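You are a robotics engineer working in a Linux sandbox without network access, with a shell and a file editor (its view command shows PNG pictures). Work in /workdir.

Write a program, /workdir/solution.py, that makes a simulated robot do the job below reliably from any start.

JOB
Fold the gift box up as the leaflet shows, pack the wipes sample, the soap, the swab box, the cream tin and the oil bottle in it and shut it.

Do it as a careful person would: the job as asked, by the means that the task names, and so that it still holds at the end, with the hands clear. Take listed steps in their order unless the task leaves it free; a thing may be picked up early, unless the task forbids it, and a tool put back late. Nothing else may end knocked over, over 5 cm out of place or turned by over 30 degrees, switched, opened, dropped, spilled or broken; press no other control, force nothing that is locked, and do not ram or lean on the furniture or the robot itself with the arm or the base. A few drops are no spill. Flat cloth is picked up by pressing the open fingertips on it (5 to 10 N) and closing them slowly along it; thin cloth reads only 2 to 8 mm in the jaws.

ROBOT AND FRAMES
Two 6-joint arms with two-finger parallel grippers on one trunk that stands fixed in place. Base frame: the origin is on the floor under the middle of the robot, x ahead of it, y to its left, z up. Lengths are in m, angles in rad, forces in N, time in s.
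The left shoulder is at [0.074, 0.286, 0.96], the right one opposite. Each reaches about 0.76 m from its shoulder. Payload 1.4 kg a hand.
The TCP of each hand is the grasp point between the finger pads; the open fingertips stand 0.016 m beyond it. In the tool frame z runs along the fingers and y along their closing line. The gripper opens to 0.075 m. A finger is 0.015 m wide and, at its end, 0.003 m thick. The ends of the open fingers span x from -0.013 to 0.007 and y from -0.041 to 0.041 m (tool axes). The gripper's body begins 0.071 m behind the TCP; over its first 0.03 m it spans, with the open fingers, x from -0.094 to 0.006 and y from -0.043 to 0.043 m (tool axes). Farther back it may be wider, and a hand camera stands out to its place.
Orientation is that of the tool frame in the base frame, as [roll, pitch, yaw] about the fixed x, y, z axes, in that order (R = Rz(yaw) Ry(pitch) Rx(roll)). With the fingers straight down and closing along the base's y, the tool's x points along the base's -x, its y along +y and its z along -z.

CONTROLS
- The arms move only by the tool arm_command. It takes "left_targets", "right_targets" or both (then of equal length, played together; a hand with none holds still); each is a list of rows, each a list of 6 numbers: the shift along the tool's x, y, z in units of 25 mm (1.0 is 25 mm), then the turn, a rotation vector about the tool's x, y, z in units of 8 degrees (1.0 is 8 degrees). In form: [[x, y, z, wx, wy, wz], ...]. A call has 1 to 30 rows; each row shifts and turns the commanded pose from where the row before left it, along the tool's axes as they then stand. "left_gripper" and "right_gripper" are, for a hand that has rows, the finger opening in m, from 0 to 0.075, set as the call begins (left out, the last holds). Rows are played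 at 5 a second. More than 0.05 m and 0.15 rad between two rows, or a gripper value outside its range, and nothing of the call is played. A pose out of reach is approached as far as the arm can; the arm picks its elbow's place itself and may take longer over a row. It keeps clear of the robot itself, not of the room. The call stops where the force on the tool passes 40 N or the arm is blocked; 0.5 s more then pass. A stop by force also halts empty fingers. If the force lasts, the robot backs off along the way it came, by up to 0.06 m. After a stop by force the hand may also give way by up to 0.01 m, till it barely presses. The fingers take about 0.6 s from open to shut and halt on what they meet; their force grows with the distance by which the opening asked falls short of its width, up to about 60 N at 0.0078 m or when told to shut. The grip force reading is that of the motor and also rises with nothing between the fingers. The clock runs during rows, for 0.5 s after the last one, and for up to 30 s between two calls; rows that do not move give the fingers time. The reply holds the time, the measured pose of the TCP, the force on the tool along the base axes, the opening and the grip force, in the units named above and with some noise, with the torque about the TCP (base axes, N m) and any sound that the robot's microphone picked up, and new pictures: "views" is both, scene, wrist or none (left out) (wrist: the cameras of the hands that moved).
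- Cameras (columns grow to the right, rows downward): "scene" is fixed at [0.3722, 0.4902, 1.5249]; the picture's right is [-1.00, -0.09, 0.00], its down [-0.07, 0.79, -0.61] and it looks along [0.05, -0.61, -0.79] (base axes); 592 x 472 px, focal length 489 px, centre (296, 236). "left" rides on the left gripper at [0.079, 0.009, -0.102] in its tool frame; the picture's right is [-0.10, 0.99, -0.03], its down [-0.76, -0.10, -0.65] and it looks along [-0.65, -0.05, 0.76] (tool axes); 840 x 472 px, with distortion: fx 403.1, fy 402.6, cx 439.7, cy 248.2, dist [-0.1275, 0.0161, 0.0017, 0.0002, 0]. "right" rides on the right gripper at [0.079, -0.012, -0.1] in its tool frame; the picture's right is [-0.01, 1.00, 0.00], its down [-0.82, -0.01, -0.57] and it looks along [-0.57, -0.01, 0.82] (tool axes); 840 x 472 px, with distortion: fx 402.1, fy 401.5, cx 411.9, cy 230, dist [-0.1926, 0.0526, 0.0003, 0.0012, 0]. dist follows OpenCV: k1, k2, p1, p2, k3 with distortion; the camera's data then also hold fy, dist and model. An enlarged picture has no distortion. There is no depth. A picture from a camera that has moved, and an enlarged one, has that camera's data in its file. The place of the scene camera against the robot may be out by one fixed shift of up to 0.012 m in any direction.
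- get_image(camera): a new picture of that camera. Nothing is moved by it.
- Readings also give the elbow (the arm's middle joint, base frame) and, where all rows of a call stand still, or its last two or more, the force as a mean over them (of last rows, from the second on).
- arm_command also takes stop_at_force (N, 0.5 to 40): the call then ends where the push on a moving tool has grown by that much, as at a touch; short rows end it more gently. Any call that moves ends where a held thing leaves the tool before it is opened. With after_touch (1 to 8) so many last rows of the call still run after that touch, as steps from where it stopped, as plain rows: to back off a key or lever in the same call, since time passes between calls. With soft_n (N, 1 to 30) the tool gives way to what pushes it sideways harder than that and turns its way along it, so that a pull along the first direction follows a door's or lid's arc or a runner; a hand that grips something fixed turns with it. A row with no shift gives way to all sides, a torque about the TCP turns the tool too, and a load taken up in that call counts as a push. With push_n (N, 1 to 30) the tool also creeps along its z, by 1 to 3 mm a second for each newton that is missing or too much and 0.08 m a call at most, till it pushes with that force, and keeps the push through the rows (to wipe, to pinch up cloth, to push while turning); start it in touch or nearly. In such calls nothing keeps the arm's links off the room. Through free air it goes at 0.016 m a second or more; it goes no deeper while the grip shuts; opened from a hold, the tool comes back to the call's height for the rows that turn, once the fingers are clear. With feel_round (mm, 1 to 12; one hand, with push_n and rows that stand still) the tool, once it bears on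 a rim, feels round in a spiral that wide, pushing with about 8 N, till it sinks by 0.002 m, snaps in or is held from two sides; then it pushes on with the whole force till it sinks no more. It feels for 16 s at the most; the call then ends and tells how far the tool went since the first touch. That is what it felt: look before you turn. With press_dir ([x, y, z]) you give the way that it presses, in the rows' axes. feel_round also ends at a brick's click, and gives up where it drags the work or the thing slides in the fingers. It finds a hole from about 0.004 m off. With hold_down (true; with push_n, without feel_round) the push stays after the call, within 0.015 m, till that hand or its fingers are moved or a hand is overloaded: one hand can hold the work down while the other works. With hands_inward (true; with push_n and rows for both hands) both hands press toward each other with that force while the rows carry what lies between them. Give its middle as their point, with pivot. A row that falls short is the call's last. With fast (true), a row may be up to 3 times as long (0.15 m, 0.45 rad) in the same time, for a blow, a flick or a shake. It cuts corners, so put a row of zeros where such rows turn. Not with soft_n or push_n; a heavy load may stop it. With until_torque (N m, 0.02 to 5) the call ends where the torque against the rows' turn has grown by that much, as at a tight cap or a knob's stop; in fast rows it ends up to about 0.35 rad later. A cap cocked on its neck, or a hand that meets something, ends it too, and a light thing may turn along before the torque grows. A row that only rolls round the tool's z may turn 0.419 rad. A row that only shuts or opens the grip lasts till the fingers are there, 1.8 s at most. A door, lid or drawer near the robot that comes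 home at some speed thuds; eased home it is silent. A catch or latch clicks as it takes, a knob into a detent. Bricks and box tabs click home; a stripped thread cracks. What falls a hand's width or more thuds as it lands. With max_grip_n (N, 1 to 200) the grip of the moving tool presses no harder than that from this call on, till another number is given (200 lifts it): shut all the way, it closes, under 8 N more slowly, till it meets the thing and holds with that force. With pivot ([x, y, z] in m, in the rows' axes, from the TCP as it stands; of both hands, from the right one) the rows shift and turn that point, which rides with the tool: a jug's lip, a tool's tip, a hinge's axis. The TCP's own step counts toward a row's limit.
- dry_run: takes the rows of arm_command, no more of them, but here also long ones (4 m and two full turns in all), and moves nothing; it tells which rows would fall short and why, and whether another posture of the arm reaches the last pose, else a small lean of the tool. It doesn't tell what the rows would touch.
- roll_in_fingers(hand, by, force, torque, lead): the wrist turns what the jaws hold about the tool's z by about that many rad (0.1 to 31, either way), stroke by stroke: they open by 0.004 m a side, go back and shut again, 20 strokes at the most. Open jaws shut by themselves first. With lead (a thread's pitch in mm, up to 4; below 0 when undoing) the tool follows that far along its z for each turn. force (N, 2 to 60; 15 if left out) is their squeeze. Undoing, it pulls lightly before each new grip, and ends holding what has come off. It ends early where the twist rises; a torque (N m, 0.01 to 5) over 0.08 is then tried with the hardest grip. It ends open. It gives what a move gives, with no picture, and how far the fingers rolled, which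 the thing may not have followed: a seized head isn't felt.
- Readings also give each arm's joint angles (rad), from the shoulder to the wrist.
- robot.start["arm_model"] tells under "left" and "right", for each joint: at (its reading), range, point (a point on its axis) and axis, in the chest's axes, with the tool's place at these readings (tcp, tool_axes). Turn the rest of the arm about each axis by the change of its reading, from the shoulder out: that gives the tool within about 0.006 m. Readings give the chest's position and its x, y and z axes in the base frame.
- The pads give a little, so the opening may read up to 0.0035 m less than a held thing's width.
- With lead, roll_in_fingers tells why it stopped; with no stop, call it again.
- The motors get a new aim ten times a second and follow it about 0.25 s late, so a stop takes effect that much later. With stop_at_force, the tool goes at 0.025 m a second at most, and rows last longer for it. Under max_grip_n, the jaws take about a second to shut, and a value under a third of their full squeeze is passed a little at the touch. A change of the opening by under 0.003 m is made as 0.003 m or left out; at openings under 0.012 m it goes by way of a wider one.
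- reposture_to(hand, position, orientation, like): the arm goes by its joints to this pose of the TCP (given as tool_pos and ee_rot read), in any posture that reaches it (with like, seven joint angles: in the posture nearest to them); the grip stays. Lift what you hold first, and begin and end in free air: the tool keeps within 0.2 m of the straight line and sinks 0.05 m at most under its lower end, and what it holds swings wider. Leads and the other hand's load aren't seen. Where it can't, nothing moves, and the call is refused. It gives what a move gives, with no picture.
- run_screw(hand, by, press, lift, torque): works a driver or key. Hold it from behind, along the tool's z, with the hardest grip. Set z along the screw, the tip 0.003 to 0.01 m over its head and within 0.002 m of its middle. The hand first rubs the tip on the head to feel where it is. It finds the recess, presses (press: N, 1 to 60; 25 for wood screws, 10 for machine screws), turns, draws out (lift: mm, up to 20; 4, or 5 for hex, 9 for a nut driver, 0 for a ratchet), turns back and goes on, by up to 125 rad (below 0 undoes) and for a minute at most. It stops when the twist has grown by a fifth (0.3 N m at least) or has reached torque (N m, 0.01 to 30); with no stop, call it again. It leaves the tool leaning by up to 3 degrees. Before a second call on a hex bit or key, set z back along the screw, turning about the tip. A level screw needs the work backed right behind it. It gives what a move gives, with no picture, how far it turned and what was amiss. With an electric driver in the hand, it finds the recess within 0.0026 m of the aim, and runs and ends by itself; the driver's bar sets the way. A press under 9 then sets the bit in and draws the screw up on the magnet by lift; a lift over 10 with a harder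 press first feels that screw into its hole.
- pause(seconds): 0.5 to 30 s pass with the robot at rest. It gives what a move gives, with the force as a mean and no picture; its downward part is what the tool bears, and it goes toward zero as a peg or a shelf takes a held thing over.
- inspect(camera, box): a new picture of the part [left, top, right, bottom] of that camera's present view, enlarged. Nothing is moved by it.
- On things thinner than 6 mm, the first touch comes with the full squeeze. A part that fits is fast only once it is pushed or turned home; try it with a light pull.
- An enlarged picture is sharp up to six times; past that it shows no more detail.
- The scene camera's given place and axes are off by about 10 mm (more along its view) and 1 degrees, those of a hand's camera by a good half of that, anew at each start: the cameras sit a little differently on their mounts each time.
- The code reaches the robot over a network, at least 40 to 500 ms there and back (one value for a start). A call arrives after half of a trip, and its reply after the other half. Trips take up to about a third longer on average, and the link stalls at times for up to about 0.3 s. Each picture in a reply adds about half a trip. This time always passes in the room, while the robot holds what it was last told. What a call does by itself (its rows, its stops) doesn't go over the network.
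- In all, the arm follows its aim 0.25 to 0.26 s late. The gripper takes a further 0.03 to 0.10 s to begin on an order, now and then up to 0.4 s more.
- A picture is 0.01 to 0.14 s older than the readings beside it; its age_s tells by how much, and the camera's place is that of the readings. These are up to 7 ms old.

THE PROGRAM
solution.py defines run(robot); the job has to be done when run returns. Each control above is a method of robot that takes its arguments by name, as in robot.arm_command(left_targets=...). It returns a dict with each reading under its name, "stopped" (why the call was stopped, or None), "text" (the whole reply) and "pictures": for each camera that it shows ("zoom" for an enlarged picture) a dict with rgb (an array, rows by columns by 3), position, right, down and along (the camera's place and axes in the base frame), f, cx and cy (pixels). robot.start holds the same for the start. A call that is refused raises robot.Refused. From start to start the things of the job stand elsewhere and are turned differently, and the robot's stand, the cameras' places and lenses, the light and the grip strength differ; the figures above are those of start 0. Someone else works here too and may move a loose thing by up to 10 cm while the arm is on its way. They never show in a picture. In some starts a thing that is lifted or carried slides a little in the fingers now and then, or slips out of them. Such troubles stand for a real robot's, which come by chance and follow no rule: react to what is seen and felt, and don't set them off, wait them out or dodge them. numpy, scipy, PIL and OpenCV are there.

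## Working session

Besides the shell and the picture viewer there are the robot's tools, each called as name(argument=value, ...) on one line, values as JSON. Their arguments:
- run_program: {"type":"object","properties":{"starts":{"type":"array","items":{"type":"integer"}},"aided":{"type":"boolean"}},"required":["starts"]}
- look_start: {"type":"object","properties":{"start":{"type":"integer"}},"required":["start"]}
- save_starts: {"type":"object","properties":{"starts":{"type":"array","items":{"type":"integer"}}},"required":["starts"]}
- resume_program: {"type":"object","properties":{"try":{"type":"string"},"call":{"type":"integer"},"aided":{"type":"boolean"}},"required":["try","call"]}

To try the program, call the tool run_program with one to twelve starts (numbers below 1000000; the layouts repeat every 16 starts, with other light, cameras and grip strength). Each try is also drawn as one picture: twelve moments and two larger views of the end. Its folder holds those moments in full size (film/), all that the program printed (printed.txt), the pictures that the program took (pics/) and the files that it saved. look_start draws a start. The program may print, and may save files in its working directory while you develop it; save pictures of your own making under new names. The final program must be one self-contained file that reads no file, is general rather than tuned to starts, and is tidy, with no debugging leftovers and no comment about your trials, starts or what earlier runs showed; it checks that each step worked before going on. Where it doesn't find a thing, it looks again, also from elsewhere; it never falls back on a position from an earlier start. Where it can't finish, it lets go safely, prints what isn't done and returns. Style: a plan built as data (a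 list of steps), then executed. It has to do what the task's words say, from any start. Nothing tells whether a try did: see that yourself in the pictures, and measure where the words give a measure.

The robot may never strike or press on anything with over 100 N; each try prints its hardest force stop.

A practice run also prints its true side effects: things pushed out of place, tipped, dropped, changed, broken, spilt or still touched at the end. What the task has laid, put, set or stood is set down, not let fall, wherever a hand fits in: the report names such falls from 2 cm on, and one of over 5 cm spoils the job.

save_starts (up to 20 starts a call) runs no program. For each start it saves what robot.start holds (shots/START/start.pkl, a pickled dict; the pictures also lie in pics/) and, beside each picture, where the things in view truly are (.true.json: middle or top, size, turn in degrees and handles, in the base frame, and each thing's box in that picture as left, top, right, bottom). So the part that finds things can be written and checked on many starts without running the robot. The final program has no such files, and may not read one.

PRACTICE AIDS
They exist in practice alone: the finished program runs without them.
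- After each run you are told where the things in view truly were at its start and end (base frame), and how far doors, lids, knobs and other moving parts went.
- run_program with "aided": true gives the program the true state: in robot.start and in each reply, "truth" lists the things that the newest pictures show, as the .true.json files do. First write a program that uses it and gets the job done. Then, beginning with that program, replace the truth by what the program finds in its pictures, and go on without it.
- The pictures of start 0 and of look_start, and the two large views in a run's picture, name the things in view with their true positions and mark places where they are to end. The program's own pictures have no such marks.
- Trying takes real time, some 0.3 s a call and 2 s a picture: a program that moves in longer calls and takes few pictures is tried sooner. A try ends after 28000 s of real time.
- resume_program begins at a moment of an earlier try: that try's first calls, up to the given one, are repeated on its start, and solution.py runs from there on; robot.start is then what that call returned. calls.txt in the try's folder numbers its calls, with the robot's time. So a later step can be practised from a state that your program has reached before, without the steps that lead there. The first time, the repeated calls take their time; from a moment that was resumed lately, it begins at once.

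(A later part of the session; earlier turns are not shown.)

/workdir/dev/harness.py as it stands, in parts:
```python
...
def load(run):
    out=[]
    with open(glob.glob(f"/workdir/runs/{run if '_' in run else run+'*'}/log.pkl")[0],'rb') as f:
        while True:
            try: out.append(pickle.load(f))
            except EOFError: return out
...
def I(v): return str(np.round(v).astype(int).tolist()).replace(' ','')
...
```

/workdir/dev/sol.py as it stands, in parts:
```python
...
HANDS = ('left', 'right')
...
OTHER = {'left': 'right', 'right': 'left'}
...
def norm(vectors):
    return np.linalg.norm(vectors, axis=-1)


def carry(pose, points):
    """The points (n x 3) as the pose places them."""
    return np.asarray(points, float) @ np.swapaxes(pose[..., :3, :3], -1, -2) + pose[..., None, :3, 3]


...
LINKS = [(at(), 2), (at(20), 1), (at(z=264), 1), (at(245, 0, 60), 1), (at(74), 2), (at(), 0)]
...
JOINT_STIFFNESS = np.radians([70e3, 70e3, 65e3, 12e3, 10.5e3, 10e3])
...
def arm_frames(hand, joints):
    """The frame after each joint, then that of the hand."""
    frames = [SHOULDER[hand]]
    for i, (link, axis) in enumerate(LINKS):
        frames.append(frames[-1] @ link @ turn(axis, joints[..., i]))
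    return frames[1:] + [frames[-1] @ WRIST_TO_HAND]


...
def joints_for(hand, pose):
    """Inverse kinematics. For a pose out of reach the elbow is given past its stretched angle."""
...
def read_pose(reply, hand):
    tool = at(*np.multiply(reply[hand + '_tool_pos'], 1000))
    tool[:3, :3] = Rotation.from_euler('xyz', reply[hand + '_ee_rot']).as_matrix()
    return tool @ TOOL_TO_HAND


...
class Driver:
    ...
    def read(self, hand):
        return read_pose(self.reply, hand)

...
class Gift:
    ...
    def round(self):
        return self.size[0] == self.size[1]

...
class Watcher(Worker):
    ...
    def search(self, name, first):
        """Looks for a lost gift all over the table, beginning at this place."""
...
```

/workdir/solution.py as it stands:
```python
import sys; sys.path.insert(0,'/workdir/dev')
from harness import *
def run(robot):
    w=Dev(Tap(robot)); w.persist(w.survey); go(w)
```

```bash
cd /workdir && sed -n '1,/^def take/p' src/f_ops.py
```

```text
# ---------------------------------------------------------------- knacks
# A knack is a list of moves in the box's frame. `spin` (0 or 180) tells which way round the hand is.

@dataclass
class Key:
    """A pose of the hand and the load that it exerts; the force acts at `point`, else between the fingertips."""
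    pose: np.ndarray
    force: tuple = (0, 0, 0)
    moment: tuple = (0, 0, 0)
    point: tuple = None

    def placed(self, frame):
        lever = np.zeros(3) if self.point is None else self.point - self.pose[:3, 3]
        return Key(frame @ self.pose, frame[:3, :3] @ self.force, frame[:3, :3] @ (self.moment + np.cross(lever, self.force)))


@dataclass
class Move:
    """Keys for one call, left out where `unless` says so. Afterward the opening lies within `holds` and `check` is met.

    The move may `arrive` from afar, end `exactly` in free air, hold `loosely`, end early where the card `snaps` over,
    or end in a grip that `locates` the box.
    """
    hand: str
    frame: np.ndarray
    keys: list
    opening: float = None
    squeeze: float = 200
    stride: float = 20
    swing: float = 5.7
    wait: float = 0
    holds: tuple = None
    loosely: bool = False
    exactly: bool = False
    snaps: bool = False
    locates: bool = False
    arrive: bool = False
    unless: callable = None
    check: callable = None
    together: 'Move' = None

    def __post_init__(self):
        self.keys, self.frame = [key.placed(self.frame) for key in self.keys], at()


def down(force):
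    return 0, 0, -force


def inward(moment):
    """The moment that folds a panel, in the frame of its crease."""
    return 0, -moment, 0


def ramp(value, full):
    return float(np.clip(value / full, 0, 1))


def arrive(hand, frame, pose, opening):
    return Move(hand, frame, [Key(pose)], opening, arrive=True)


def reach_in(hand, pose, opening, start=52, exactly=False):
    """Moves that bring the hand to a pose along its fingers, slowly at the end."""
    keys = [Key(at(z=z)) for z in (38, 28, 20, 13, 7, 3, 0) + (0, 0, 0) * exactly]
    return [arrive(hand, pose, at(z=start), opening), Move(hand, pose, keys, exactly=exactly)]


def along_crease(name, x, y):
    """Where along a panel's crease this point of the flat blank lies."""
    return carry(FROM_CREASE[name], [[x, y, 0]])[0, 1]


def breadth(name, angles=FLAT):
    """How far a panel reaches from its crease, with all that is in line with it."""
    names = [name]
    for other in FLAT:
        if PANELS[other].parent in names and angles[other] < 25:
            names.append(other)
    return max(carry(FROM_CREASE[name], PANEL_POINTS[other])[:, 0].max() for other in names)


def resistance(bend):
    """The share of its greatest moment with which a crease resists."""
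    return np.interp(bend, [0, 15, 45, 90], [0, 1, .85, .6])


def nip_ear(angles, ear, hand, spin):
    """Bends a flat ear up: one fingertip stands behind its crease, the other finger rolls its edge up."""
    behind, press, top = 11, 21, 34
    span = behind + breadth(ear)
    frame = crease(ear, angles) @ at(y=along_crease(ear, np.sign(PANELS[ear].hinge[0]) * (148 if 'back' in ear else 142), 0))
    stand = (-behind, 0, HALF_BOARD)

    def key(lean, opening, rise=0, force=0, moment=0):
        pose = at(z=rise) @ at(*stand) @ ry(lean) @ at(opening / 2 + 1) @ rz(spin)
        return Key(pose, (-.27 * force, 0, -force), inward(moment), stand)

    landing = ((13, 0), (6, 0), (2.5, 0), (0, 2), (0, 6), (0, 11), (0, 16), (0, press))
    return [
        arrive(hand, frame, key(3, span + 5, 35).pose, span + 5),
        Move(hand, frame, [key(3.6, span + 5, *step) for step in landing]),
        Move(hand, frame, [key(3.6, span - 2, 0, press)] * 6, opening=0, squeeze=16),
        Move(hand, frame, [key(-lean, span - 2, 0, press, 120 * ramp(lean, 15)) for lean in (8, 16, 24, top)], swing=1.2, holds=(45, 72)),
        Move(hand, frame, [key(-top, span - 2, *step) for step in (*landing[::-1], (45, 0))], opening=75)]


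def lever_side(angles, ear, hand, spin, tilt, top=64):
    """Starts a side wall's fold, holding its raised ear by the edges."""
    side = PANELS[ear].parent
    frame = crease(side) @ at(y=along_crease(side, 0, np.sign(PANELS[ear].hinge[1]) * (35 + breadth(ear))))

    def key(angle, load=0, out=0):
        pose = at(z=5 * ramp(angle, 16)) @ ry(-angle) @ at(23.3, 0, 3.3 + abs(tilt) / 9 + out) @ rz(spin) @ rx(-tilt)
        return Key(pose, down(.5 * load), inward(220 * load))

    rest = .4 * top
    return [
        *reach_in(hand, frame @ key(0, 0, -1.5).pose, 56),
        Move(hand, frame, [key(0)] * 5, opening=0, squeeze=22, holds=(33, 44)),
        Move(hand, frame, [key(angle, ramp(angle + 4, 20)) for angle in np.linspace(0, top, 13)], swing=3, wait=4),
        Move(hand, frame, [key(top + (rest - top) * ease, 1 - ease) for ease in np.linspace(.2, 1, 5)]),
        Move(hand, frame, [key(rest)] * 3 + [key(rest, 0, 22), key(0, 0, 22), key(0, 0, 55)], opening=54)]


def clamp_over(angles, name, hand, spin, lean, tilt, goal, moment, press, wait, depth=8, squeeze=55, exactly=False):
    """Straddles a half-raised panel, shuts the fingers on its faces and leans it inward."""
    frame = crease(name, angles)
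    raised = atan2(frame[2, 0], frame[2, 2])
    frame, start = frame @ ry(raised), angles[name] + raised
    lean = min(lean, 90 - start)
    outer = breadth(name) * cos(lean + start) + 9
    depth = max(depth, ((outer + 3) * sin(lean) + 1.5 - frame[2, 3]) / cos(lean)) + abs(tilt) / 9
    grip = breadth(name) * (1 - sin(lean + start)) + depth
    inner = depth * cos(lean + start) / sin(lean + start) - 11
    astride = ry(lean) @ at((outer + inner) / 2, 0, depth) @ rz(spin) @ rx(-tilt)

    def key(angle, share=1, out=0):
        load = share * resistance(angle - start)
        return Key(ry(-angle) @ at(grip + out) @ ry(90) @ rz(spin) @ rx(-tilt), down(press * load), inward(moment * load), (0, 0, 0))

    return [
        *reach_in(hand, frame @ astride, outer - inner, breadth(name) + 15, exactly),
        Move(hand, frame, [key(90 - lean, 0)] * (9 if exactly else 4) + [key(90 - lean)], opening=0, squeeze=squeeze, stride=4, holds=(.8, 9)),
        Move(hand, frame, [key(angle) for angle in np.linspace(90 - lean, goal, 12)], wait=wait, loosely=True),
        Move(hand, frame, [key(goal - 30 * ease, 1 - ease) for ease in (.25, .5, .75, 1)], loosely=True),
        Move(hand, frame, [key(goal - 30, 0)] * 2 + [key(goal - 30, 0, 60)], opening=25)]


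def sweep_over(angles, name, hand, spin, tilt, goal, wait):
    """Creases a half-raised panel of the lid: one fingertip stands on the lid, the other lays the panel over."""
    frame, stand = crease(name), np.array([-50, 0, HALF_BOARD])

    def step(angle, loads, wait=0, lead=0):
        x, _, z = carry(ry(-angle), [[27, 0, -HALF_BOARD]])[0] - stand
        opening = np.hypot(x, z) - 1
        pose = at(*stand) @ ry(-atan2(z, x)) @ at(opening / 2 + 1, 0, abs(tilt) / 9) @ rz(spin) @ rx(-tilt)
        return Move(hand, frame, [Key(at(z=rise) @ pose, (-lead, 0, -force)) for rise, force in loads], opening, stride=10, wait=wait)

    above = step(30, [(crease(name, angles)[2, 3] + 55, 0)])
    return [
        arrive(hand, at(), above.keys[0].pose, above.opening),
        step(30, [(7, 0), (2, 0), (0, 3), (0, 18)]),
        *(step(angle, [(0, 18)], lead=4) for angle in (55, 70, 84, 97, 110, 123, 138)),
        step(goal, [(0, 18)] * 2, wait, 2),
        step(125, [(0, 8)] * 2),
        step(80, [(0, 3), (0, 0), (above.keys[0].pose[2, 3], 0)])]


def leaning(heading, lean, spin):
    """The hand's turn when it leans toward this heading."""
    return rz(heading) @ ry(lean) @ rz(spin)


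def hold_down(hand, spot, stance, press=16):
    """Presses on a spot of the box with shut fingers; the last move ends this."""
    frame = at(*spot)
    keys = [Key(at(z=rise) @ stance, down(force)) for rise, force in
            ((17, 0), (7, 0), (2, 0), (0, 3), (0, 8), (0, (8 + press) / 2), (0, press))]
    above = stance @ at(z=75)
    return [arrive(hand, frame, above, 0), Move(hand, frame, keys), Move(hand, frame, [keys[4], keys[2], Key(above)])]


def ear_grip(angles, ear, spin, angle, spare):
    """The pose, in the frame of its crease, of a hand that holds an ear from above, `spare` farther out than need be."""
    upright = rx(-90 * np.sign(crease(ear, angles)[2, 1])) @ rz(90 + spin)
    reach, depth = (24, 7) if upright[0, 1] < 0 else (35, 4)
    return ry(-angle) @ at(reach + spare) @ upright @ at(z=spare / 2 - depth)


def twist_ear(angles, ear, hand, spin, goal=158, wait=16, press=3):
    """Takes the ear of a standing side by its faces, from above, and turns it inward."""
    frame, start = crease(ear, angles), angles[ear]

    def key(angle, load=0, rise=0):
        pose = ear_grip(angles, ear, spin, angle, 10) @ at(z=rise)
        return Key(pose, -frame[2, :3] * press * load, inward(130 * load), (0, 0, 0))

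    back = max(start, .62 * goal) if goal > start else goal + 15
    return [
        *reach_in(hand, frame @ key(start).pose, 26),
        Move(hand, frame, [key(start)] * 3, opening=0, squeeze=40, holds=(.8, 6)),
        Move(hand, frame, [key(angle, ramp(angle - start, 20)) for angle in np.linspace(start, goal, 20)], swing=8.3, wait=wait, loosely=True),
        Move(hand, frame, [key(goal + (back - goal) * ease, 1 - ease) for ease in np.linspace(.125, 1, 8)], swing=8.3, loosely=True),
        Move(hand, frame, [key(back)] * 2 + [key(back, 0, 55)], opening=22)]


def tip_box(angles, ear, hand, spin, top, wait=4):
    """Starts the fold of the front or back wall: holding an ear, it tips the box over that wall's crease."""
    hinge = crease('front wall' if 'front' in ear else 'back wall')
    grip = inv(hinge) @ crease(ear, angles) @ ear_grip(angles, ear, spin, angles[ear], 0)
    square = {**angles, PANELS[ear].parent: 85}
    held = inv(hinge) @ crease(ear, square) @ ear_grip(square, ear, spin, 85, 0)

    def key(angle, load):
        return Key(ry(angle) @ blend(grip, held, ramp(angle, 30)), down(9 * load), inward(-330 * load), (0, held[1, 3], 0))

    return [
        *reach_in(hand, hinge @ grip, 26),
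        Move(hand, hinge, [Key(grip)] * 3, opening=0, holds=(.8, 6)),
        Move(hand, hinge, [key(angle, ramp(angle + 4, 20)) for angle in np.linspace(0, top, 13)], swing=4, wait=wait),
        Move(hand, hinge, [key(top * (1 - ease), max(0, 1 - 2 * ease)) for ease in np.linspace(.1, 1, 10)], swing=4),
        Move(hand, hinge, [Key(grip)] * 2 + [Key(grip @ at(z=55))], opening=22)]


SHUT_FINGERS = np.array([(side * np.interp(z, FINGER_HEIGHTS, FINGER_THICKNESS), 6 - share * finger_width(z), z)
                         for z in range(0, 70, 2) for side in (-1, 1) for share in np.linspace(0, 1, 7)])


def push_on(angles, name, reach, stance, moment):
    """The key at which the shut fingers fold a panel by its outer face, their tips that far from its crease."""
    face = crease(name, angles) @ ry(-angles[name])
    cloud = SHUT_FINGERS @ (face[:3, :3].T @ stance[:3, :3]).T + [reach, 0, 0]
    cloud = cloud[(cloud[:, 0] > 0) & (cloud[:, 0] < breadth(name, angles))]
    touch = cloud[cloud[:, 2].argmax()]
    tip, point = carry(face, [[reach, 0, -HALF_BOARD - touch[2]], [*touch[:2], -HALF_BOARD]])
    pose = at(*tip) @ stance @ at(z=max(0, 9 - tip[2]) / stance[2, 2])
    return Key(pose, face[:3, 2] * moment / max(touch[0], .8 * reach), point=point)


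def push_up(angles, name, hand, spin, veer, goal, reach, moment, wait):
    """Gets shut fingers under a wall and pushes it up, while the floor is held down."""
    heading = PANELS[name].heading + veer

    def key(angle, share):
        return push_on({**angles, name: angle}, name, reach, leaning(heading, 45, spin), moment * share * resistance(angle - angles[name]))

    keys = [key(angle, 1) for angle in np.linspace(np.clip(angles[name] - 8, 8, 60), goal, 20)]
    entry = at(*rz(heading)[:3, 0] * 55) @ keys[0].pose
    back = [key(goal * (1 - .6 * ease), max(0, 1 - 1.3 * ease)) for ease in (.2, .4, .6, .8, 1)]
    return [
        arrive(hand, at(), at(z=60) @ entry, 0),
        Move(hand, at(), [Key(at(z=6) @ entry), *keys], wait=wait),
        Move(hand, at(), back + [Key(at(*crease(name)[:2, 0] * out, rise) @ back[-1].pose) for out, rise in ((15, 0), (50, 40))])]


def shut_lid(angles, hand, spin, tilt):
    """One finger pushes the lid over; the other gets behind the back wall and backs the box while the flap is tucked."""
    def key(wall, lid, moment=0, lean=45, backing=0, rise=0):
        face = crease('lid', {**FLAT, 'back wall': wall}) @ ry(-lid)
        tip = carry(face, [[66, 0, -HALF_BOARD - rise]])[0]
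        return Key(at(*tip) @ leaning(90, lean, 0) @ at(38.5) @ rz(spin) @ rx(-tilt), face[:3, 2] * moment / 66 - [0, backing, 0], point=tip)

    start, backing = angles['back wall'], flap_moment(angles, FLAP_TUCKED) / 27
    entry = key(start - 14, angles['lid'])
    move = partial(Move, hand, at(), stride=8)
    return [
        arrive(hand, at(), at(0, 70, 50) @ entry.pose, 75),
        move([entry] + [key(start + (90 - start) * share, angles['lid'] + 6 * share, 110 * share) for share in (0, .33, .67, 1)]
             + [key(90, lid, moment, backing=.7) for lid, moment in ((20, 300), (35, 270), (50, 240)) if lid > angles['lid'] + 10]
             + [key(90, 61, 200, 38)], wait=3),
        move([key(90, 61, 180, 38, backing)]),
        move([key(90, 71, 250, 33, backing), key(90, 81, 400, 27, backing)], stride=5, wait=.6),
        move([key(90, 83, 400, 26)]),
        move([key(90, 90, 450, 18), key(90, 90, 900, 15)], wait=20),
        move([key(90, 90, 200, 15), key(90, 90, 0, 12, rise=10), key(90, 90, 0, 12, rise=80)], stride=20)]


FLAP_TUCKED = 114


def flap_moment(angles, angle):
    return float(np.clip(4 * (angle - angles['flap']), 0, 165))


def tuck_flap(angles, hand, veer):
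    """Steadies the front wall while the lid comes over, then bends the flap and leads it down inside that wall."""
    def key(lid, flap):
        return push_on({**FLAT, 'back wall': 90, 'lid': lid, 'flap': flap}, 'flap', 25, leaning(veer - 90, 25, 90), flap_moment(angles, flap))

    keys = [key(61, flap) for flap in np.linspace(min(angles['flap'], 90) - 20, FLAP_TUCKED, 6)]
    inside = key(80, FLAP_TUCKED)
    return [
        *hold_down(hand, (0, -49, 52), leaning(veer - 90, 50, 90), 13),
        Move(hand, at(), [Key(keys[0].pose @ at(z=30)), keys[0]]),
        Move(hand, at(), keys[1:], stride=8),
        Move(hand, at(), keys[-1:], exactly=True),
        Move(hand, at(), [key(71, FLAP_TUCKED), inside], stride=5),
        Move(hand, at(), [Key(at(0, -14, 2) @ inside.pose), Key(at(0, -60, 70) @ inside.pose)])]


def latched(job):
    return job.driver.clicks > 1


def seat_tabs(hand, spin, tilt):
    """Presses on the inner edge of the front wall's top, and again beside that if the tabs have not clicked home."""
    def key(rise, force=0, along=0):
        return Key(at(-6.5, along, 48 + rise) @ rx(-tilt) @ rz(spin), (-.12 * force, 0, -force))

    move = partial(Move, hand, crease('front wall'), stride=10)
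    return [
        arrive(hand, crease('front wall'), key(25).pose, 0),
        move([key(10)] * 3, exactly=True),
        move([key(4), key(0), key(0, 3), key(0, 22)], wait=5),
        *(move([key(0, 3, last), key(12, 0, last), key(12, 0, along), key(4, 0, along), key(0, 3, along), key(0, 24, along)],
               wait=4, unless=latched) for last, along in ((0, 20), (20, -20))),
        move([key(0, 3), key(20), key(50)], stride=16)]


def tuck_front(angles, hand, spin, last_spin, tilt):
    """Rolls the front wall up and over the ears, pinches the inner wall to it and strokes the tabs into their slots.

    The wall must not be pushed past upright: it would turn the ears in, and they would prop the inner wall.
    """
    def key(inside, height, opening=10, lean=0, push=0, press=0):
        tip = (-inside, 0, height)
        return Key(at(*tip) @ ry(lean) @ at(opening / 2) @ rz(spin) @ rx(-tilt), (-push, 0, -press), point=tip)

    def below(height):
        return lambda job: job.tips(hand)[2] < job.table + height

    move = partial(Move, hand, crease('front wall'), stride=8, loosely=True)
    wide = 45 if angles['wall top'] + angles['inner wall'] < 85 else 60
    raising = [key(26 - out, 71 - out / 5, wide, 46, 3 * ramp(45 - out, 40)) for out in (65, 55, 45, 35, 25, 15, 7, 0)]
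    low, high = key(8, 4), key(8, 24)
    stroke = [move([key(8, 12)] * 2 + [key(8, 24, press=-4)] * 2 + [high], 13, unless=latched),
              move([high] * 4, 0, unless=latched),
              move([high] * 2, 6.5, unless=latched),
              move([key(8, 24, press=12)] + [key(8, 14, press=25)] * 8 + [key(8, 14)], unless=latched)]
    return [
        arrive(hand, crease('front wall'), key(-70, 90, wide, 46).pose, wide),
        move([key(-55, 58, wide, 46)] * 3, stride=20, exactly=True),
        move(raising),
        move([key(31, 64, 45, 37, 1.5, 1.5), key(36, 55, 45, 27, .5, 4)], 45, swing=4),
        move([key(38, 45, 45, 20, -1, 7), key(38, 37, 45, 16, -1, 11)], stride=4, wait=1, check=below(42)),
        move([key(36, 30, 40, 13, -2, 10)], 40, stride=3, snaps=True),
        *(move([key(36, 30, 40, 13, -2, press)], stride=3, wait=1.5, unless=below(19), snaps=True) for press in np.arange(12, 22, 1.2)),
        move([key(28, 15, 35, 10, 0, 6)] * 3, 34, 50, check=below(19)),
        move([key(25, 13, 28, 8, 0, 5)] * 3, 27, 50),
        move([key(19, 11, 21, 5, 0, 4)] * 3, 18, 50, holds=(7, 29)),
        move([key(26, 11, 28, 4, 0, 4)] * 2 + [key(26, 4, 28, 2, 0, 5)] * 3, 28),
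        move([key(16, 4, 18, 1, 0, 2)] * 2 + [low] * 4, 0, wait=1.5, holds=(6, 12), locates=True),
        *stroke * 3,
        move([key(8, 14)] * 2 + [key(8, 62)], 18, stride=20),
        *seat_tabs(hand, last_spin, tilt * cos(spin))]


def slide_box(angles, wall, hand, spin, tilt, way):
    """Takes a standing side from above and slides the box through the poses of the way."""
    grip = crease(wall) @ at(z=26) @ rz(spin) @ rx(-tilt)
    astride = at(*crease(wall)[:2, 0] * 38 * cos(angles[wall])) @ grip
    return [
        *reach_in(hand, astride, 30),
        Move(hand, grip, [Key(at())] * 3, opening=0, squeeze=25, stride=5, holds=(.8, 14)),
        Move(hand, at(), [Key(pose @ grip) for pose in [*way, way[-1]]], stride=16, swing=4),
        Move(hand, way[-1] @ astride, [Key(at())] * 2 + [Key(at(z=55))], opening=30)]


def drag_blank(hand, y, spin, way):
    """Presses the open fingertips on the flat blank and drags it through the poses of the way."""
    stand = at(0, y, 2 * HALF_BOARD) @ rz(spin)
    pull = 3 * way[-1][:3, 3] / max(norm(way[-1][:3, 3]), 1) + down(6)
    return [
        *reach_in(hand, stand, 75),
        Move(hand, at(), [Key(stand, down(3)), Key(stand, down(6))] + [Key(pose @ stand, pull) for pose in [*way, way[-1]]], stride=12),
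        Move(hand, way[-1] @ stand, [Key(at(), down(3)), Key(at()), Key(at(z=55))])]


def grasp_of(gift, spin, tilt, step):
    """The hand's pose at a gift; one open fingertip stands `step` higher than the other."""
    lean = np.degrees(np.arcsin(step / (gift.size[1] + 22)))
    return at(z=5 + abs(tilt) / 9 + abs(step) / 4) @ rz(90 + spin) @ ry(lean) @ rx(-tilt)


def take(gift, hand, spin, tilt, step):
```

```bash
cd /workdir && cat > /tmp/stops.py <<'E'
import sys; sys.path.insert(0,'/workdir/dev')
from harness import *
for run in sys.argv[1:]:
    L=load(run)
    for e in L:
        r=e['r']
        f=max([np.linalg.norm(r.get(h+'_ft_force',[0,0,0])) for h in HANDS])
        if r.get('stopped') or f>30 or 'between' in r.get('text','')[:600]:
            print(run,e['n'],e['name'],round(f),str(r.get('stopped'))[:200],r.get('heard'))
E
python3 /tmp/stops.py 084_start51 084_start105 084_start42; grep -n "^T\|^S\|^M" runs/084_start51/out.txt | cut -c1-150
```

```text
084_start51 604 arm_command 2 stopped in row 8 (right hand): the force on the tool passed its limit at 86 N (the readings are from after the stop); the commanded pose is now the measured one None
084_start105 543 arm_command 1 stopped in row 4 (right hand): the force on the tool passed its limit at 50 N (the readings are from after the stop); the commanded pose is now the measured one None
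084_start105 544 reposture_to 1 stopped (right hand): the held thing left the tool; the commanded pose is now the measured one None
084_start105 547 arm_command 1 stopped in row 6 (right hand): the held thing left the tool; the commanded pose is now the measured one None
084_start105 551 arm_command 1 stopped in row 3 (right hand): the held thing left the tool; the commanded pose is now the measured one None
084_start105 808 arm_command 2 stopped in row 4 (right hand): the held thing left the tool; the commanded pose is now the measured one None
084_start42 498 arm_command 1 stopped in row 11 (right hand): the force on the tool passed its limit at 40 N (the readings are from after the stop); the commanded pose is now the measured one None
1:S survey [304,140,-73] 747.4 19 5
12:M aside cream tin [270,-62,0] [565,372,-154]
21:S 91-122 rs bend [303,141,-74] rbe=15
30:S 122-139 rs lever [300,144,-74] rs=26
40:S 139-162 rs stand [308,146,-75] rs=65
41:M slide right [308,146,-75] -> [348,146,-85] 7s
56:S 162-192 ls bend [336,153,-83] lbe=13
65:S 192-207 ls lever [334,155,-83] ls=27
74:S 207-224 ls stand [337,151,-83] ls=65
83:S 224-242 left side's crease press [335,146,-84] ls=79 lbe=10
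92:S 242-260 right side's crease press [336,153,-85] rs=81 rbe=9
93:M slide right [336,153,-85] -> [316,153,-95] 7s
109:S 260-292 rbe turn [319,147,-94] rbe=95
110:M slide right [319,147,-94] -> [339,147,-74] 6s
126:S 292-326 rfe turn [343,148,-77] rfe=93
127:M slide right [343,148,-77] -> [343,128,-57] 15s
132:T   trouble: the fingers do not hold what they should
134:S 326-341 lbe turn [343,147,-77]  FAILED
135:M slide right [343,147,-77] -> [343,127,-57] 7s
151:S 341-376 lbe turn [341,127,-58] ls=82 lbe=97
152:M slide left [341,127,-58] -> [361,187,-138] 13s
162:M aside oil bottle [375,-76,-21] [298,-221,-22]
172:M aside soap [472,-63,-18] [387,-196,85]
188:S 376-432 lfe turn [372,186,-133] ls=79 lfe=92 lbe=94
189:M slide right [372,186,-133] -> [372,146,-133] 7s
206:S 432-470 fw start [373,152,-131] fw=23
207:M slide left [373,152,-131] -> [393,112,-31] 8s
212:T   trouble: the fingers do not hold what they should
214:S 470-485 fw push [373,150,-131]  FAILED
215:M slide right [373,150,-131] -> [393,110,-31] 7s
232:M aside swab box [332,-146,-93] [490,-83,-39]
241:S 485-538 fw push [392,113,-31] fw=48
250:S 538-558 fw bend [398,120,-32] fw=44 wt=51
251:M slide right [398,120,-32] -> [378,100,-12] 6s
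261:M aside cream tin [565,372,-154] [313,-148,-83]
297:S 558-632 fw tuck [377,98,-12] fw=88 wt=90 iw=91 ls=90 rs=90
306:S 632-649 flap start [393,118,-2] bw=19
315:S 649-664 flap fold [401,115,-1] flap=64
316:M slide right [401,115,-1] -> [421,75,-21] 4s
332:S 664-692 lw start [412,74,-22] lw=58
347:S 692-718 lw crease [412,73,-23] flap=63 lw=94
348:M slide left [412,73,-23] -> [352,93,-53] 3s
365:M aside swab box [490,-83,-39] [540,-125,-48]
375:S 718-768 rw start [340,76,-51] rw=59
390:S 768-793 rw crease [340,77,-51] rw=97
391:M slide right [340,77,-51] -> [360,37,-31] 3s
406:S 793-826 bw push [358,43,-32] bw=45
417:S 826-844 wipes sample pack [359,43,-32] 
428:S 844-862 soap pack [360,44,-32] 
439:S 862-880 swab box pack [357,42,-32] 
450:S 880-898 cream tin pack [357,42,-32] 
453:T   trouble: the oil bottle is not where it was
455:S 898-915 oil bottle pack [358,41,-32]  FAILED
466:S 915-931 oil bottle pack [357,39,-33] 
467:M slide right [357,39,-33] -> [357,39,-13] 3s
491:S 931-975 lid shut [354,29,-14] bw=88 lid=96 flap=68
492:S end [] clock 2295.7 real 2533 cpu 252 MB 302
```

```bash
cd /workdir && sed -n 262,297p runs/084_start51/out.txt | cut -c1-170; echo; sed -n 127,140p runs/084_start51/out.txt | cut -c1-170;  sed -n 207,214p runs/084_start51/out.txt | cut -c1-170; echo; grep -n "^  54[0-9] \|^  53[6-9] " runs/084_start105/out.txt | cut -c1-170
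```

```text
  way right [-129,0,28] z [0,-3,9] y [0,-9,-3] q [65,60,-33,46,-2,10]
  hover [-0.6  0.5 -0. ]
  578 1 r d[-2,-2,2] 1deg F[0,1,-1] o30.4 g0
  579 2 r d[0,1,1] 0deg F[0,1,0] o2.2 g48 ls=90
  580 3 r d[1,4,0] 1deg F[0,-2,-1] o2.2 g28 [367,100,751,-13,0]
  581 4 r d[1,2,-2] 0deg F[1,-1,0] o30.4 g0 ls=79
  look 587 2 0.80  err [-1,0,0] 
  way right [0,-150,75] z [-3,-7,7] y [-10,2,-2] q [26,16,54,-20,23,58]
  hover [ 0.7 -0.1  0.7]
  594 2 l d[1,4,0] 1deg F[-1,-1,-17] o0.0 g42
  596 3 r d[1,0,-1] 0deg F[1,0,-1] o44.8 g0
  597 4 r d[2,1,4] 1deg F[2,4,-1] o45.1 g1 fw=86 wt=53 lfe=94 rfe=94
  598 5 r d[3,1,2] 1deg F[0,1,-3] o45.1 g1 fw=90 wt=71 iw=5 lfe=106 rs=83 rfe=106
  599 6 r d[3,-1,2] 1deg F[1,2,-13] o45.1 g1 wt=88 iw=11 lfe=108 rs=92 rfe=108
  600 7 r d[3,-1,8] 1deg F[1,2,-14] o41.9 g10 wt=87 iw=15
  601 8 r d[3,-1,7] 1deg F[1,2,-17] o41.6 g9 iw=16 lfe=106 rfe=106
  602 9 r d[3,-2,6] 0deg F[0,1,-18] o41.6 g8 iw=18 lfe=105 rfe=105
  603 10 r d[3,-3,4] 0deg F[0,1,-19] o41.0 g5 wt=85 iw=24 lfe=103 rfe=103
  607 11 r d[2,-1,-17] 1deg F[-1,-1,0] o40.3 g2 fw=88 wt=92 iw=44 ls=89 lfe=89 rfe=89 [368,98,751,-12,0]
  608 17 r d[1,0,-8] 0deg F[-1,-2,-3] o32.6 g2 wt=94 iw=54
  609 18 r d[1,-3,-8] 1deg F[0,0,-2] o25.9 g2 wt=96 iw=62
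  610 19 r d[1,-1,-8] 1deg F[0,3,-1] o22.7 g31 wt=91 iw=70
  611 20 r d[0,-3,-1] 1deg F[1,3,-6] o28.2 g3 iw=64
  612 21 r d[1,-2,0] 1deg F[1,1,-1] o8.3 g55 fw=90 wt=70 iw=110 ls=88
  613 22 r d[4,0,1] 0deg F[2,2,0] o13.4 g0 iw=108
  614 23 r d[3,1,2] 0deg F[-1,1,-2] o8.3 g55 wt=68 iw=112
  615 24 r d[3,1,2] 0deg F[0,1,-2] o9.0 g19
  heard click, click
  617 25 r d[4,0,-9] 1deg F[0,0,0] o9.0 g19 wt=82 iw=99
  618 34 r d[3,-1,-6] 0deg F[0,1,1] o17.9 g0
  622 36 r d[0,0,0] 1deg F[0,-1,0] o0.0 g42
  624 37 r d[-2,2,-3] 1deg F[1,1,-22] o0.0 g42 wt=88 iw=92
  625 40 r d[0,-2,-7] 0deg F[1,0,1] o0.0 g42
  626 41 l d[-1,-2,-3] 0deg F[-1,-1,0] o0.0 g43
  look 632 2 0.88  err [-3,0,0] 
S 558-632 fw tuck [377,98,-12] fw=88 wt=90 iw=91 ls=90 rs=90

M slide right [343,148,-77] -> [343,128,-57] 15s
  way right [129,0,28] z [0,-3,9] y [0,-9,-3] q [47,41,3,33,-11,37]
  hover [ 2.  -0.5 -0. ]
  332 1 r d[0,-1,2] 0deg F[0,0,0] o30.1 g0
  333 2 r d[2,2,1] 0deg F[-1,0,0] o14.1 g0
T   trouble: the fingers do not hold what they should
  look 341 2 0.85  err [-1,0,0] 
S 326-341 lbe turn [343,147,-77]  FAILED
M slide right [343,147,-77] -> [343,127,-57] 7s
  way right [128,0,28] z [0,-3,9] y [0,-9,-3] q [47,41,3,33,-10,36]
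  hover [ 3.5 -0.6 -0.3]
  347 1 r d[0,-2,2] 0deg F[1,0,-1] o29.4 g0
  348 2 r d[2,1,2] 0deg F[0,0,0] o2.2 g55 rs=90 [331,146,751,-77,0]
  349 3 r d[-1,0,2] 0deg F[-1,0,0] o2.2 g28 [329,127,751,-58,0]
M slide left [373,152,-131] -> [393,112,-31] 8s
  way left [-129,0,28] z [0,0,10] y [0,-10,0] q [-12,46,-6,52,3,28]
  hover [0.8 1.6 0. ]
  476 1 l d[1,1,4] 0deg F[0,0,0] o30.4 g0
  477 2 l d[1,-1,-2] 0deg F[2,-2,0] o14.4 g0 [361,151,751,-131,0]
T   trouble: the fingers do not hold what they should
  look 485 2 0.93  err [1,-2,0] 
S 470-485 fw push [373,150,-131]  FAILED

228:  536 7 r d[-3,2,8] 2deg F[2,0,-16] o40.9 g3
229:  537 8 r d[-3,0,7] 2deg F[1,-1,-16] o40.9 g2 iw=12 lfe=107
230:  538 9 r d[-3,0,6] 2deg F[1,-1,-17] o40.9 g2 lfe=106
231:  539 10 r d[-3,-1,6] 1deg F[1,-1,-18] o40.9 g3 iw=14 rfe=105
232:  540 11 r d[-3,-1,5] 1deg F[0,0,-20] o40.9 g3 wt=89 iw=16 lfe=104 rfe=104
233:  541 12 r d[-4,-1,3] 1deg F[0,0,-20] o40.9 g2 wt=88 iw=21 lfe=102 rfe=102
234:  542 13 r d[-5,-2,-1] 1deg F[-1,0,-20] o40.9 g2 wt=85 iw=29 lfe=100 rfe=100
235:  546 14 r d[-3,-5,-17] 1deg F[0,0,4] o39.1 g7 fw=87 wt=88 iw=50 ls=90 lfe=89 rfe=89 [369,101,742,33,0]
```

```bash
cd /workdir && cat > /tmp/stops2.py <<'E'
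import sys,re; sys.path.insert(0,'/workdir/dev')
from harness import *
for d in sorted(glob.glob('/workdir/runs/08[1-4]_*')):
    run=os.path.basename(d)
    try: L=load(run)
    except Exception as e: continue
    out=[]
    for i,e in enumerate(L):
        r=e['r']
        m=re.search(r'limit at (\d+)',str(r.get('stopped')))
        if m: out.append((e['n'],int(m[1]),[round(np.linalg.norm(L[i-1]['r'].get(h+'_ft_force',[0,0,0]))) for h in HANDS]))
    # peak press before snap
    txt=open(d+'/out.txt').read().split('\n')
    print(run,out)
E
python3 /tmp/stops2.py
```

```text
081_start27 []
082_start33 [(570, 48, [16, 17])]
082_start35 []
082_start36 []
082_start38 []
082_start45 []
082_start46 []
082_start47 []
082_start73 []
083_start34 []
083_start37 []
083_start39 [(484, 40, [14, 15])]
083_start40 []
083_start44 []
083_start48 []
083_start52 []
083_start89 []
084_start105 [(543, 50, [16, 20])]
084_start42 [(498, 40, [19, 18])]
084_start43 []
084_start49 []
084_start51 [(604, 86, [16, 18])]
084_start61 []
084_start64 []
084_start68 []
```

```bash
cd /workdir && cat > dev/snaps.py <<'E'
import sys,re; sys.path.insert(0,'/workdir/dev')
from harness import *
import pickle
rows=[]
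for d in sorted(sum((glob.glob('/workdir/runs/'+g+'_*') for g in sys.argv[1:]),[])):
    run=os.path.basename(d)
    try: L=load(run)
    except Exception as e: continue
    L=[e for e in L if 'left_tool_pos' in e['r'] and e['name']!='get_image']
    for i in range(1,len(L)):
        a,b=L[i-1]['r'],L[i]['r']
        for h in HANDS:
            if L[i]['name']=='arm_command' and 36<a[h+'_opening']*1000<47 and a[h+'_ft_force'][2]>7 and a[OTHER[h]+'_ft_force'][2]>8 and (a[h+'_tool_pos'][2]-b[h+'_tool_pos'][2]>.013 or 'limit' in str(b['stopped'])):
                P0=read_pose(a,h); q=joints_for(h,P0); fr=arm_frames(h,q)
                tips=[carry(P0,[[s*20,0,0]])[0] for s in (-1,1)]; tip=min(tips,key=lambda t:t[2])
                lev=np.array([f[:3,ax]@np.cross(tip-f[:3,3],[0,0,1]) for f,(_,ax) in zip(fr,LINKS)])
                comp=(lev**2/np.degrees(JOINT_STIFFNESS)).sum()
                m=re.search(r'limit at (\d+)',str(b['stopped']))
                print(f"{run:14s} {L[i]['n']:4d} {h[0]} F{a[h+'_ft_force'][2]:4.0f} after{b[h+'_ft_force'][2]:4.0f} drop{1000*(a[h+'_tool_pos'][2]-b[h+'_tool_pos'][2]):3.0f} lev {I(lev[1:]):26s} c{comp:4.1f}", m[1] if m else '')
E
python3 dev/snaps.py '07[5-9]' '08[0-4]'
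```

```text
075_start21     366 r F  20 after  -0 drop 23 lev [-500,-296,-66,24,8]       c 5.3 76
075_start22     372 l F  17 after   1 drop 19 lev [-294,-201,-25,-29,-5]     c 2.0 
075_start24     471 r F  27 after  -0 drop 33 lev [-449,-264,-36,14,5]       c 4.1 109
075_start24     494 r F  32 after   6 drop-11 lev [-445,-259,-31,11,4]       c 3.9 42
075_start24     539 r F   8 after  15 drop 51 lev [-473,-301,-82,42,16]      c 5.3 
075_start24     566 r F  32 after   7 drop-11 lev [-451,-262,-34,11,4]       c 4.1 40
075_start24     588 r F  21 after  -0 drop 40 lev [-458,-273,-43,18,7]       c 4.3 101
075_start25     396 r F  14 after  -1 drop 20 lev [-451,-274,-61,17,9]       c 4.4 
075_start29     355 r F  14 after  -0 drop 20 lev [-490,-292,-64,25,9]       c 5.1 
076_start19     342 r F  24 after   0 drop 15 lev [-457,-256,-32,24,7]       c 4.1 74
077_start19     341 r F  18 after  16 drop 23 lev [-459,-258,-35,26,8]       c 4.2 
078_start21     493 r F  18 after  17 drop 24 lev [-497,-289,-58,13,5]       c 5.1 
078_start23     486 l F  20 after  18 drop 26 lev [-473,-272,-46,-16,-3]     c 4.5 
078_start24     603 r F  20 after  18 drop 23 lev [-456,-260,-34,17,6]       c 4.1 
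078_start26     665 r F  20 after   1 drop 14 lev [-419,-241,-25,14,4]       c 3.5 59
078_start27     518 r F  19 after   1 drop 16 lev [-448,-256,-34,14,5]       c 4.0 40
078_start28     489 r F  17 after  17 drop 23 lev [-457,-268,-45,12,5]       c 4.3 
079_start27     506 r F  17 after  18 drop 24 lev [-476,-267,-36,13,5]       c 4.5 
080_start27     507 r F  17 after   1 drop 15 lev [-476,-266,-35,14,5]       c 4.4 50
081_start27     506 r F  18 after  15 drop 22 lev [-477,-264,-32,12,4]       c 4.4 
082_start33     570 r F  17 after   1 drop 13 lev [-489,-286,-54,13,6]       c 4.9 48
082_start35     507 r F  19 after  17 drop 25 lev [-453,-256,-29,16,5]       c 4.0 
082_start36     558 r F  17 after  17 drop 24 lev [-497,-287,-51,14,5]       c 5.0 
082_start38     517 l F  15 after   6 drop 23 lev [-328,-215,-25,-19,-3]     c 2.3 
082_start45     572 l F  13 after   5 drop 14 lev [-357,-230,-31,-14,-1]     c 2.7 
082_start46     603 r F  22 after  20 drop 26 lev [-479,-265,-26,28,7]       c 4.5 
082_start47     598 r F  18 after  11 drop 26 lev [-432,-256,-38,11,5]       c 3.8 
083_start34     594 r F  16 after   0 drop 20 lev [-470,-257,-22,19,5]       c 4.3 
083_start37     512 r F  14 after  12 drop 21 lev [-488,-289,-59,10,5]       c 5.0 
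083_start39     484 r F  15 after   6 drop 22 lev [-491,-275,-41,17,5]       c 4.8 40
083_start40     499 r F  22 after  18 drop 26 lev [-464,-255,-22,29,7]       c 4.2 
083_start44     458 r F  18 after  16 drop 23 lev [-467,-268,-38,9,4]        c 4.4 
083_start48     596 r F  18 after  13 drop 24 lev [-424,-254,-42,11,6]       c 3.7 
083_start52     631 r F  17 after   8 drop 17 lev [-496,-285,-53,16,5]       c 5.0 
084_start105    543 r F  20 after  -0 drop 15 lev [-460,-259,-31,29,7]       c 4.2 50
084_start42     498 r F  18 after   0 drop 20 lev [-428,-243,-25,9,3]        c 3.6 40
084_start43     575 r F  18 after  16 drop 25 lev [-457,-262,-34,15,5]       c 4.2 
084_start49     551 r F  16 after  14 drop 23 lev [-492,-284,-52,12,5]       c 4.9 
084_start51     604 r F  18 after   2 drop 21 lev [-419,-247,-31,12,4]       c 3.5 86
084_start61     527 r F  26 after  -0 drop 14 lev [-497,-282,-49,22,7]       c 5.0 
084_start64     501 r F  16 after  16 drop 27 lev [-477,-265,-27,31,7]       c 4.5 
084_start68     624 r F  15 after  15 drop 25 lev [-480,-280,-55,11,5]       c 4.8 
```

```bash
cd /workdir && cat dev/step; dev/step '075_start2[59]' 'fw tuck' 40 1 ' [4-9] [lr] | 1[0-2] [lr] ' | cut -c1-130; grep -n -A32 "^def tuck_front" runs/075_start25/solution.py | head -5; ls old | tail; cat dev/tuck.py; sed -n 1,75p src/c_box.py
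```

```text
#!/usr/bin/env python
"""step RUNGLOB REGEX [nlines] [max per run] [line regex]: the log before each matching S line"""
import sys,glob,re
n=int(sys.argv[3]) if len(sys.argv)>3 else 99; mx=int(sys.argv[4]) if len(sys.argv)>4 else 99
for f in sorted(glob.glob(f'/workdir/runs/{sys.argv[1]}/out.txt')):
    buf=[]; k=0
    for l in open(f):
        buf.append(re.sub(' +',' ',l.rstrip()))
        if l[0]=='S':
            if re.search(sys.argv[2],l) and k<mx: print(f.split('/')[3],*[b for b in buf[-n:] if len(sys.argv)<6 or re.search(sys.argv[5],b)],sep='\n'); k+=1
            buf=[]
075_start25
 387 4 r d[2,0,2] 0deg F[1,4,-4] o45.9 g0 fw=93 wt=67 iw=6 lfe=112 rfe=112
 388 5 r d[1,0,2] 1deg F[0,2,-15] o46.2 g1 fw=91 wt=86 iw=11 lfe=114 rs=92 rfe=114
 390 6 r d[0,-1,2] 1deg F[0,2,-21] o46.4 g2 iw=13
 392 7 r d[-3,-5,-6] 1deg F[-1,2,-24] o46.4 g3 wt=84 iw=16 lfe=111 rfe=111
 394 8 r d[-3,-6,-9] 1deg F[-1,1,-28] o46.7 g4 wt=82 iw=22 lfe=109 rfe=109
 395 9 r d[1,9,6] 2deg F[1,0,-14] o46.2 g2 wt=80 iw=26 lfe=107 rfe=107
 397 10 r d[0,-3,-18] 1deg F[-2,-5,-4] o25.4 g2 fw=89 wt=97 iw=61 ls=90 lfe=90 rfe=90 [369,134,742,-10,0]
 398 11 r d[-2,0,-15] 1deg F[0,2,-3] o23.5 g45 wt=94 iw=66
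 399 12 r d[-1,-3,-3] 0deg F[1,0,-6] o28.6 g1 wt=95 iw=62
075_start29
 335 4 l d[-2,0,-7] 1deg F[-1,-1,0] o30.4 g0 rs=79
 346 4 r d[-2,3,7] 1deg F[1,3,-6] o46.0 g2 fw=93 wt=60 iw=5 lfe=110 rfe=110
 347 5 r d[-4,3,2] 2deg F[0,0,-15] o46.3 g2 fw=90 wt=86 iw=13 lfe=114 rs=92 rfe=114
 349 6 r d[-7,4,2] 3deg F[0,0,-19] o46.3 g3 rfe=113
 351 7 r d[-9,2,-3] 3deg F[-1,0,-24] o46.3 g4 wt=85 iw=16 lfe=111 rfe=111
 353 8 r d[-12,1,-10] 3deg F[-1,-1,-27] o46.5 g5 wt=82 iw=22 lfe=109 rfe=109
 354 9 r d[-3,11,6] 4deg F[0,-1,-14] o46.3 g2 wt=80 iw=27 lfe=107 rfe=107
 356 10 r d[-8,0,-17] 1deg F[1,-2,-6] o25.2 g3 fw=89 wt=97 iw=61 ls=90 lfe=90 rfe=90 [357,161,743,13,0]
 357 11 r d[-8,3,-13] 3deg F[0,2,-7] o23.1 g44 wt=94 iw=66
 358 12 r d[-8,-2,-3] 2deg F[1,0,-7] o28.1 g1 wt=95 iw=63
dev
harness1.py
mock1.py
import sys; sys.path.insert(0,'/workdir/dev')
from harness import *
def tuck_front(angles, hand, spin, last_spin, tilt):
    def key(inside, height, opening=10, lean=0, push=0, press=0):
        tip = (-inside, 0, height)
        return Key(at(*tip) @ ry(lean) @ at(opening / 2) @ rz(spin) @ rx(-tilt), (-push, 0, -press), point=tip)

    move = partial(Move, hand, crease('front wall'), stride=8, loosely=True)
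    raising = [key(27 - out, 72 - out / 5, 46, 46, 3 * ramp(45 - out, 40)) for out in (65, 55, 45, 35, 25, 15, 7, 0)]
    low, high = key(8, 4), key(8, 24)

    def sunk(job):
        return job.tips(hand)[2] < job.table + 27

    return [
        arrive(hand, crease('front wall'), key(-70, 90, 46, 46).pose, 46),
        move([key(-55, 58, 46, 46)] * 3, stride=20, exactly=True),
        move(raising),
        move([key(33, 65, 46, 37, 2, 1.5)], swing=4),
        move([key(37, 55, 46, 27, .5, 4)], swing=4),
        move([key(38, 45, 46, 20, -1, 7)], stride=4),
        move([key(38, 37, 46, 17, -1, 11)], stride=4),
        move([key(36, 29, 46, 15, -1, 11)], stride=4),
        *(move([key(36, 29, 46, 15, -2, press)], stride=3, wait=1, unless=sunk) for press in (13, 15, 17)),
        move([key(32, 24, 46, 13, -2, 8)], stride=8),
        move([key(31, 21, 37, 12, 0, 7)] * 4, 36, 50),
        move([key(25, 15, 28, 8, 0, 6)] * 4, 27, 50),
        move([key(19, 12, 21, 5, 0, 4)] * 4, 18, 50, holds=(7, 29)),
        move([key(26, 12, 28, 4, 0, 4)] * 2 + [key(26, 4, 28, 2, 0, 5)] * 3, 28),
        move([key(16, 4, 18, 1, 0, 2)] * 2 + [low] * 4, 0, wait=1.5, holds=(6, 12)),
        move([low] * 2 + [high] * 2, 13),
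        move([high] * 3, 7),
        move([key(8, 24, press=12), key(8, 14, press=25)], wait=2),
        move([key(8, 14, press=12), key(8, 14)], stride=20),
        move([key(8, 14)] * 2 + [key(8, 62)], 18, stride=20),
        *seat_tabs(hand, last_spin, tilt * cos(spin))]
CK={16:304,19:307,21:345,22:337,24:346,25:380,28:338,29:328}
def run(robot):
    sol.tuck_front=tuck_front
    w=resume_any(robot,{f'075_start{s}':n for s,n in CK.items()})
    w.attempt(plan_of(w)[15])
# ---------------------------------------------------------------- the box
# The box's frame lies on the table under the middle of its floor, with x to the box's right and y
# toward the lid. A panel's outline is given as it lies in the flat blank.

HALF_BOARD = 1.5


@dataclass
class Panel:
    parent: str
    hinge: tuple
    heading: float
    outline: np.ndarray


def mirrored(half):
    return np.array(half + [(-x, y) for x, y in reversed(half)], float)


def make_panels():
    panels = {
        'floor': Panel(None, (0, 0), 0, mirrored([(121.5, -64), (121.5, 64)])),
        'front wall': Panel('floor', (0, -64), -90, mirrored([(123, -109.1), (123, -64)])),
        'wall top': Panel('front wall', (0, -109.1), -90, mirrored([(118.5, -115.9), (118.8, -109.1)])),
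        'inner wall': Panel('wall top', (0, -115.9), -90, mirrored([(115.9, -157.6), (118.5, -115.9)])),
        'back wall': Panel('floor', (0, 64), 90, mirrored([(121.6, 64), (121.6, 109.2)])),
        'lid': Panel('back wall', (0, 109.2), 90, mirrored([(117.8, 109.2), (117.8, 227.2)])),
        'flap': Panel('lid', (0, 227.2), 90, mirrored([(112.4, 227.2), (100.7, 263.2)])),
    }
    for side, sign in (('left', -1), ('right', 1)):
        for name, parent, (x, y), heading, outline in (
                ('side', 'floor', (121.5, 0), 90 - 90 * sign,
                 [(121.5, -60.7), (166.6, -60.7), (166.6, 60.7), (121.5, 60.7)]),
                ('front ear', side + ' side', (144.8, -60.7), -90,
                 [(124.9, -60.7), (124.9, -118.3), (154.7, -118.3), (164.7, -98.3), (164.7, -60.7)]),
                ('back ear', side + ' side', (144.8, 60.7), 90,
                 [(124.9, 60.7), (164.8, 60.7), (164.8, 92.4), (155.2, 112.3), (124.9, 112.3)]),
                ('wing', 'lid', (117, 181), 90 - 90 * sign,
                 [(117.8, 114.9), (124.9, 116.5), (132.1, 121.4), (142.7, 133.7), (154.1, 156), (154.1, 205.8),
                  (117.8, 220.2)])):
            panels[f'{side} {name}'] = Panel(parent, (sign * x, y), heading, (np.array(outline) * [sign, 1])[::sign])
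    return panels


PANELS = make_panels()
FLAT = {name: 0. for name in PANELS if name != 'floor'}
BLANK = mirrored([
    (49.5, -157.6), (51.4, -160.4), (82.8, -160.4), (84.4, -157.6), (115.9, -157.6), (118.5, -118.3), (154.7, -118.3),
    (164.7, -98.3), (164.7, -60.7), (166.6, -60.7), (166.6, 60.7), (164.8, 60.7), (164.8, 92.4), (155.2, 112.3),
    (118, 112.3), (117.8, 114.9), (124.9, 116.5), (132.1, 121.4), (142.7, 133.7), (154.1, 156), (154.1, 205.8),
    (117.8, 220.2), (117.8, 227.2), (112.4, 227.2), (100.7, 263.2)])
FLAT_CREASE = {name: at(*panel.hinge) @ rz(panel.heading) for name, panel in PANELS.items()}
FROM_CREASE = {name: inv(pose) for name, pose in FLAT_CREASE.items()}


def panel_frames(angles):
    """For each panel, the pose that takes its flat outline to the middle of the folded board."""
    frames = {'floor': at(z=HALF_BOARD)}
    for name in FLAT:
        frames[name] = frames[PANELS[name].parent] @ FLAT_CREASE[name] @ ry(-angles[name]) @ FROM_CREASE[name]
    return frames


def crease(name, angles=FLAT):
    """The frame on the middle of a panel's crease: x out along its parent, z to the inside.

    The panel folds by ry(-angle), and a hand leans outward by ry(lean).
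    """
    return panel_frames(angles)[PANELS[name].parent] @ FLAT_CREASE[name]


def along_edges(outline, spacing, margin):
    """Points on an outline, and its outward normals there."""
    points, normals = [], []
    for start, end in zip(outline, np.roll(outline, -1, 0)):
```

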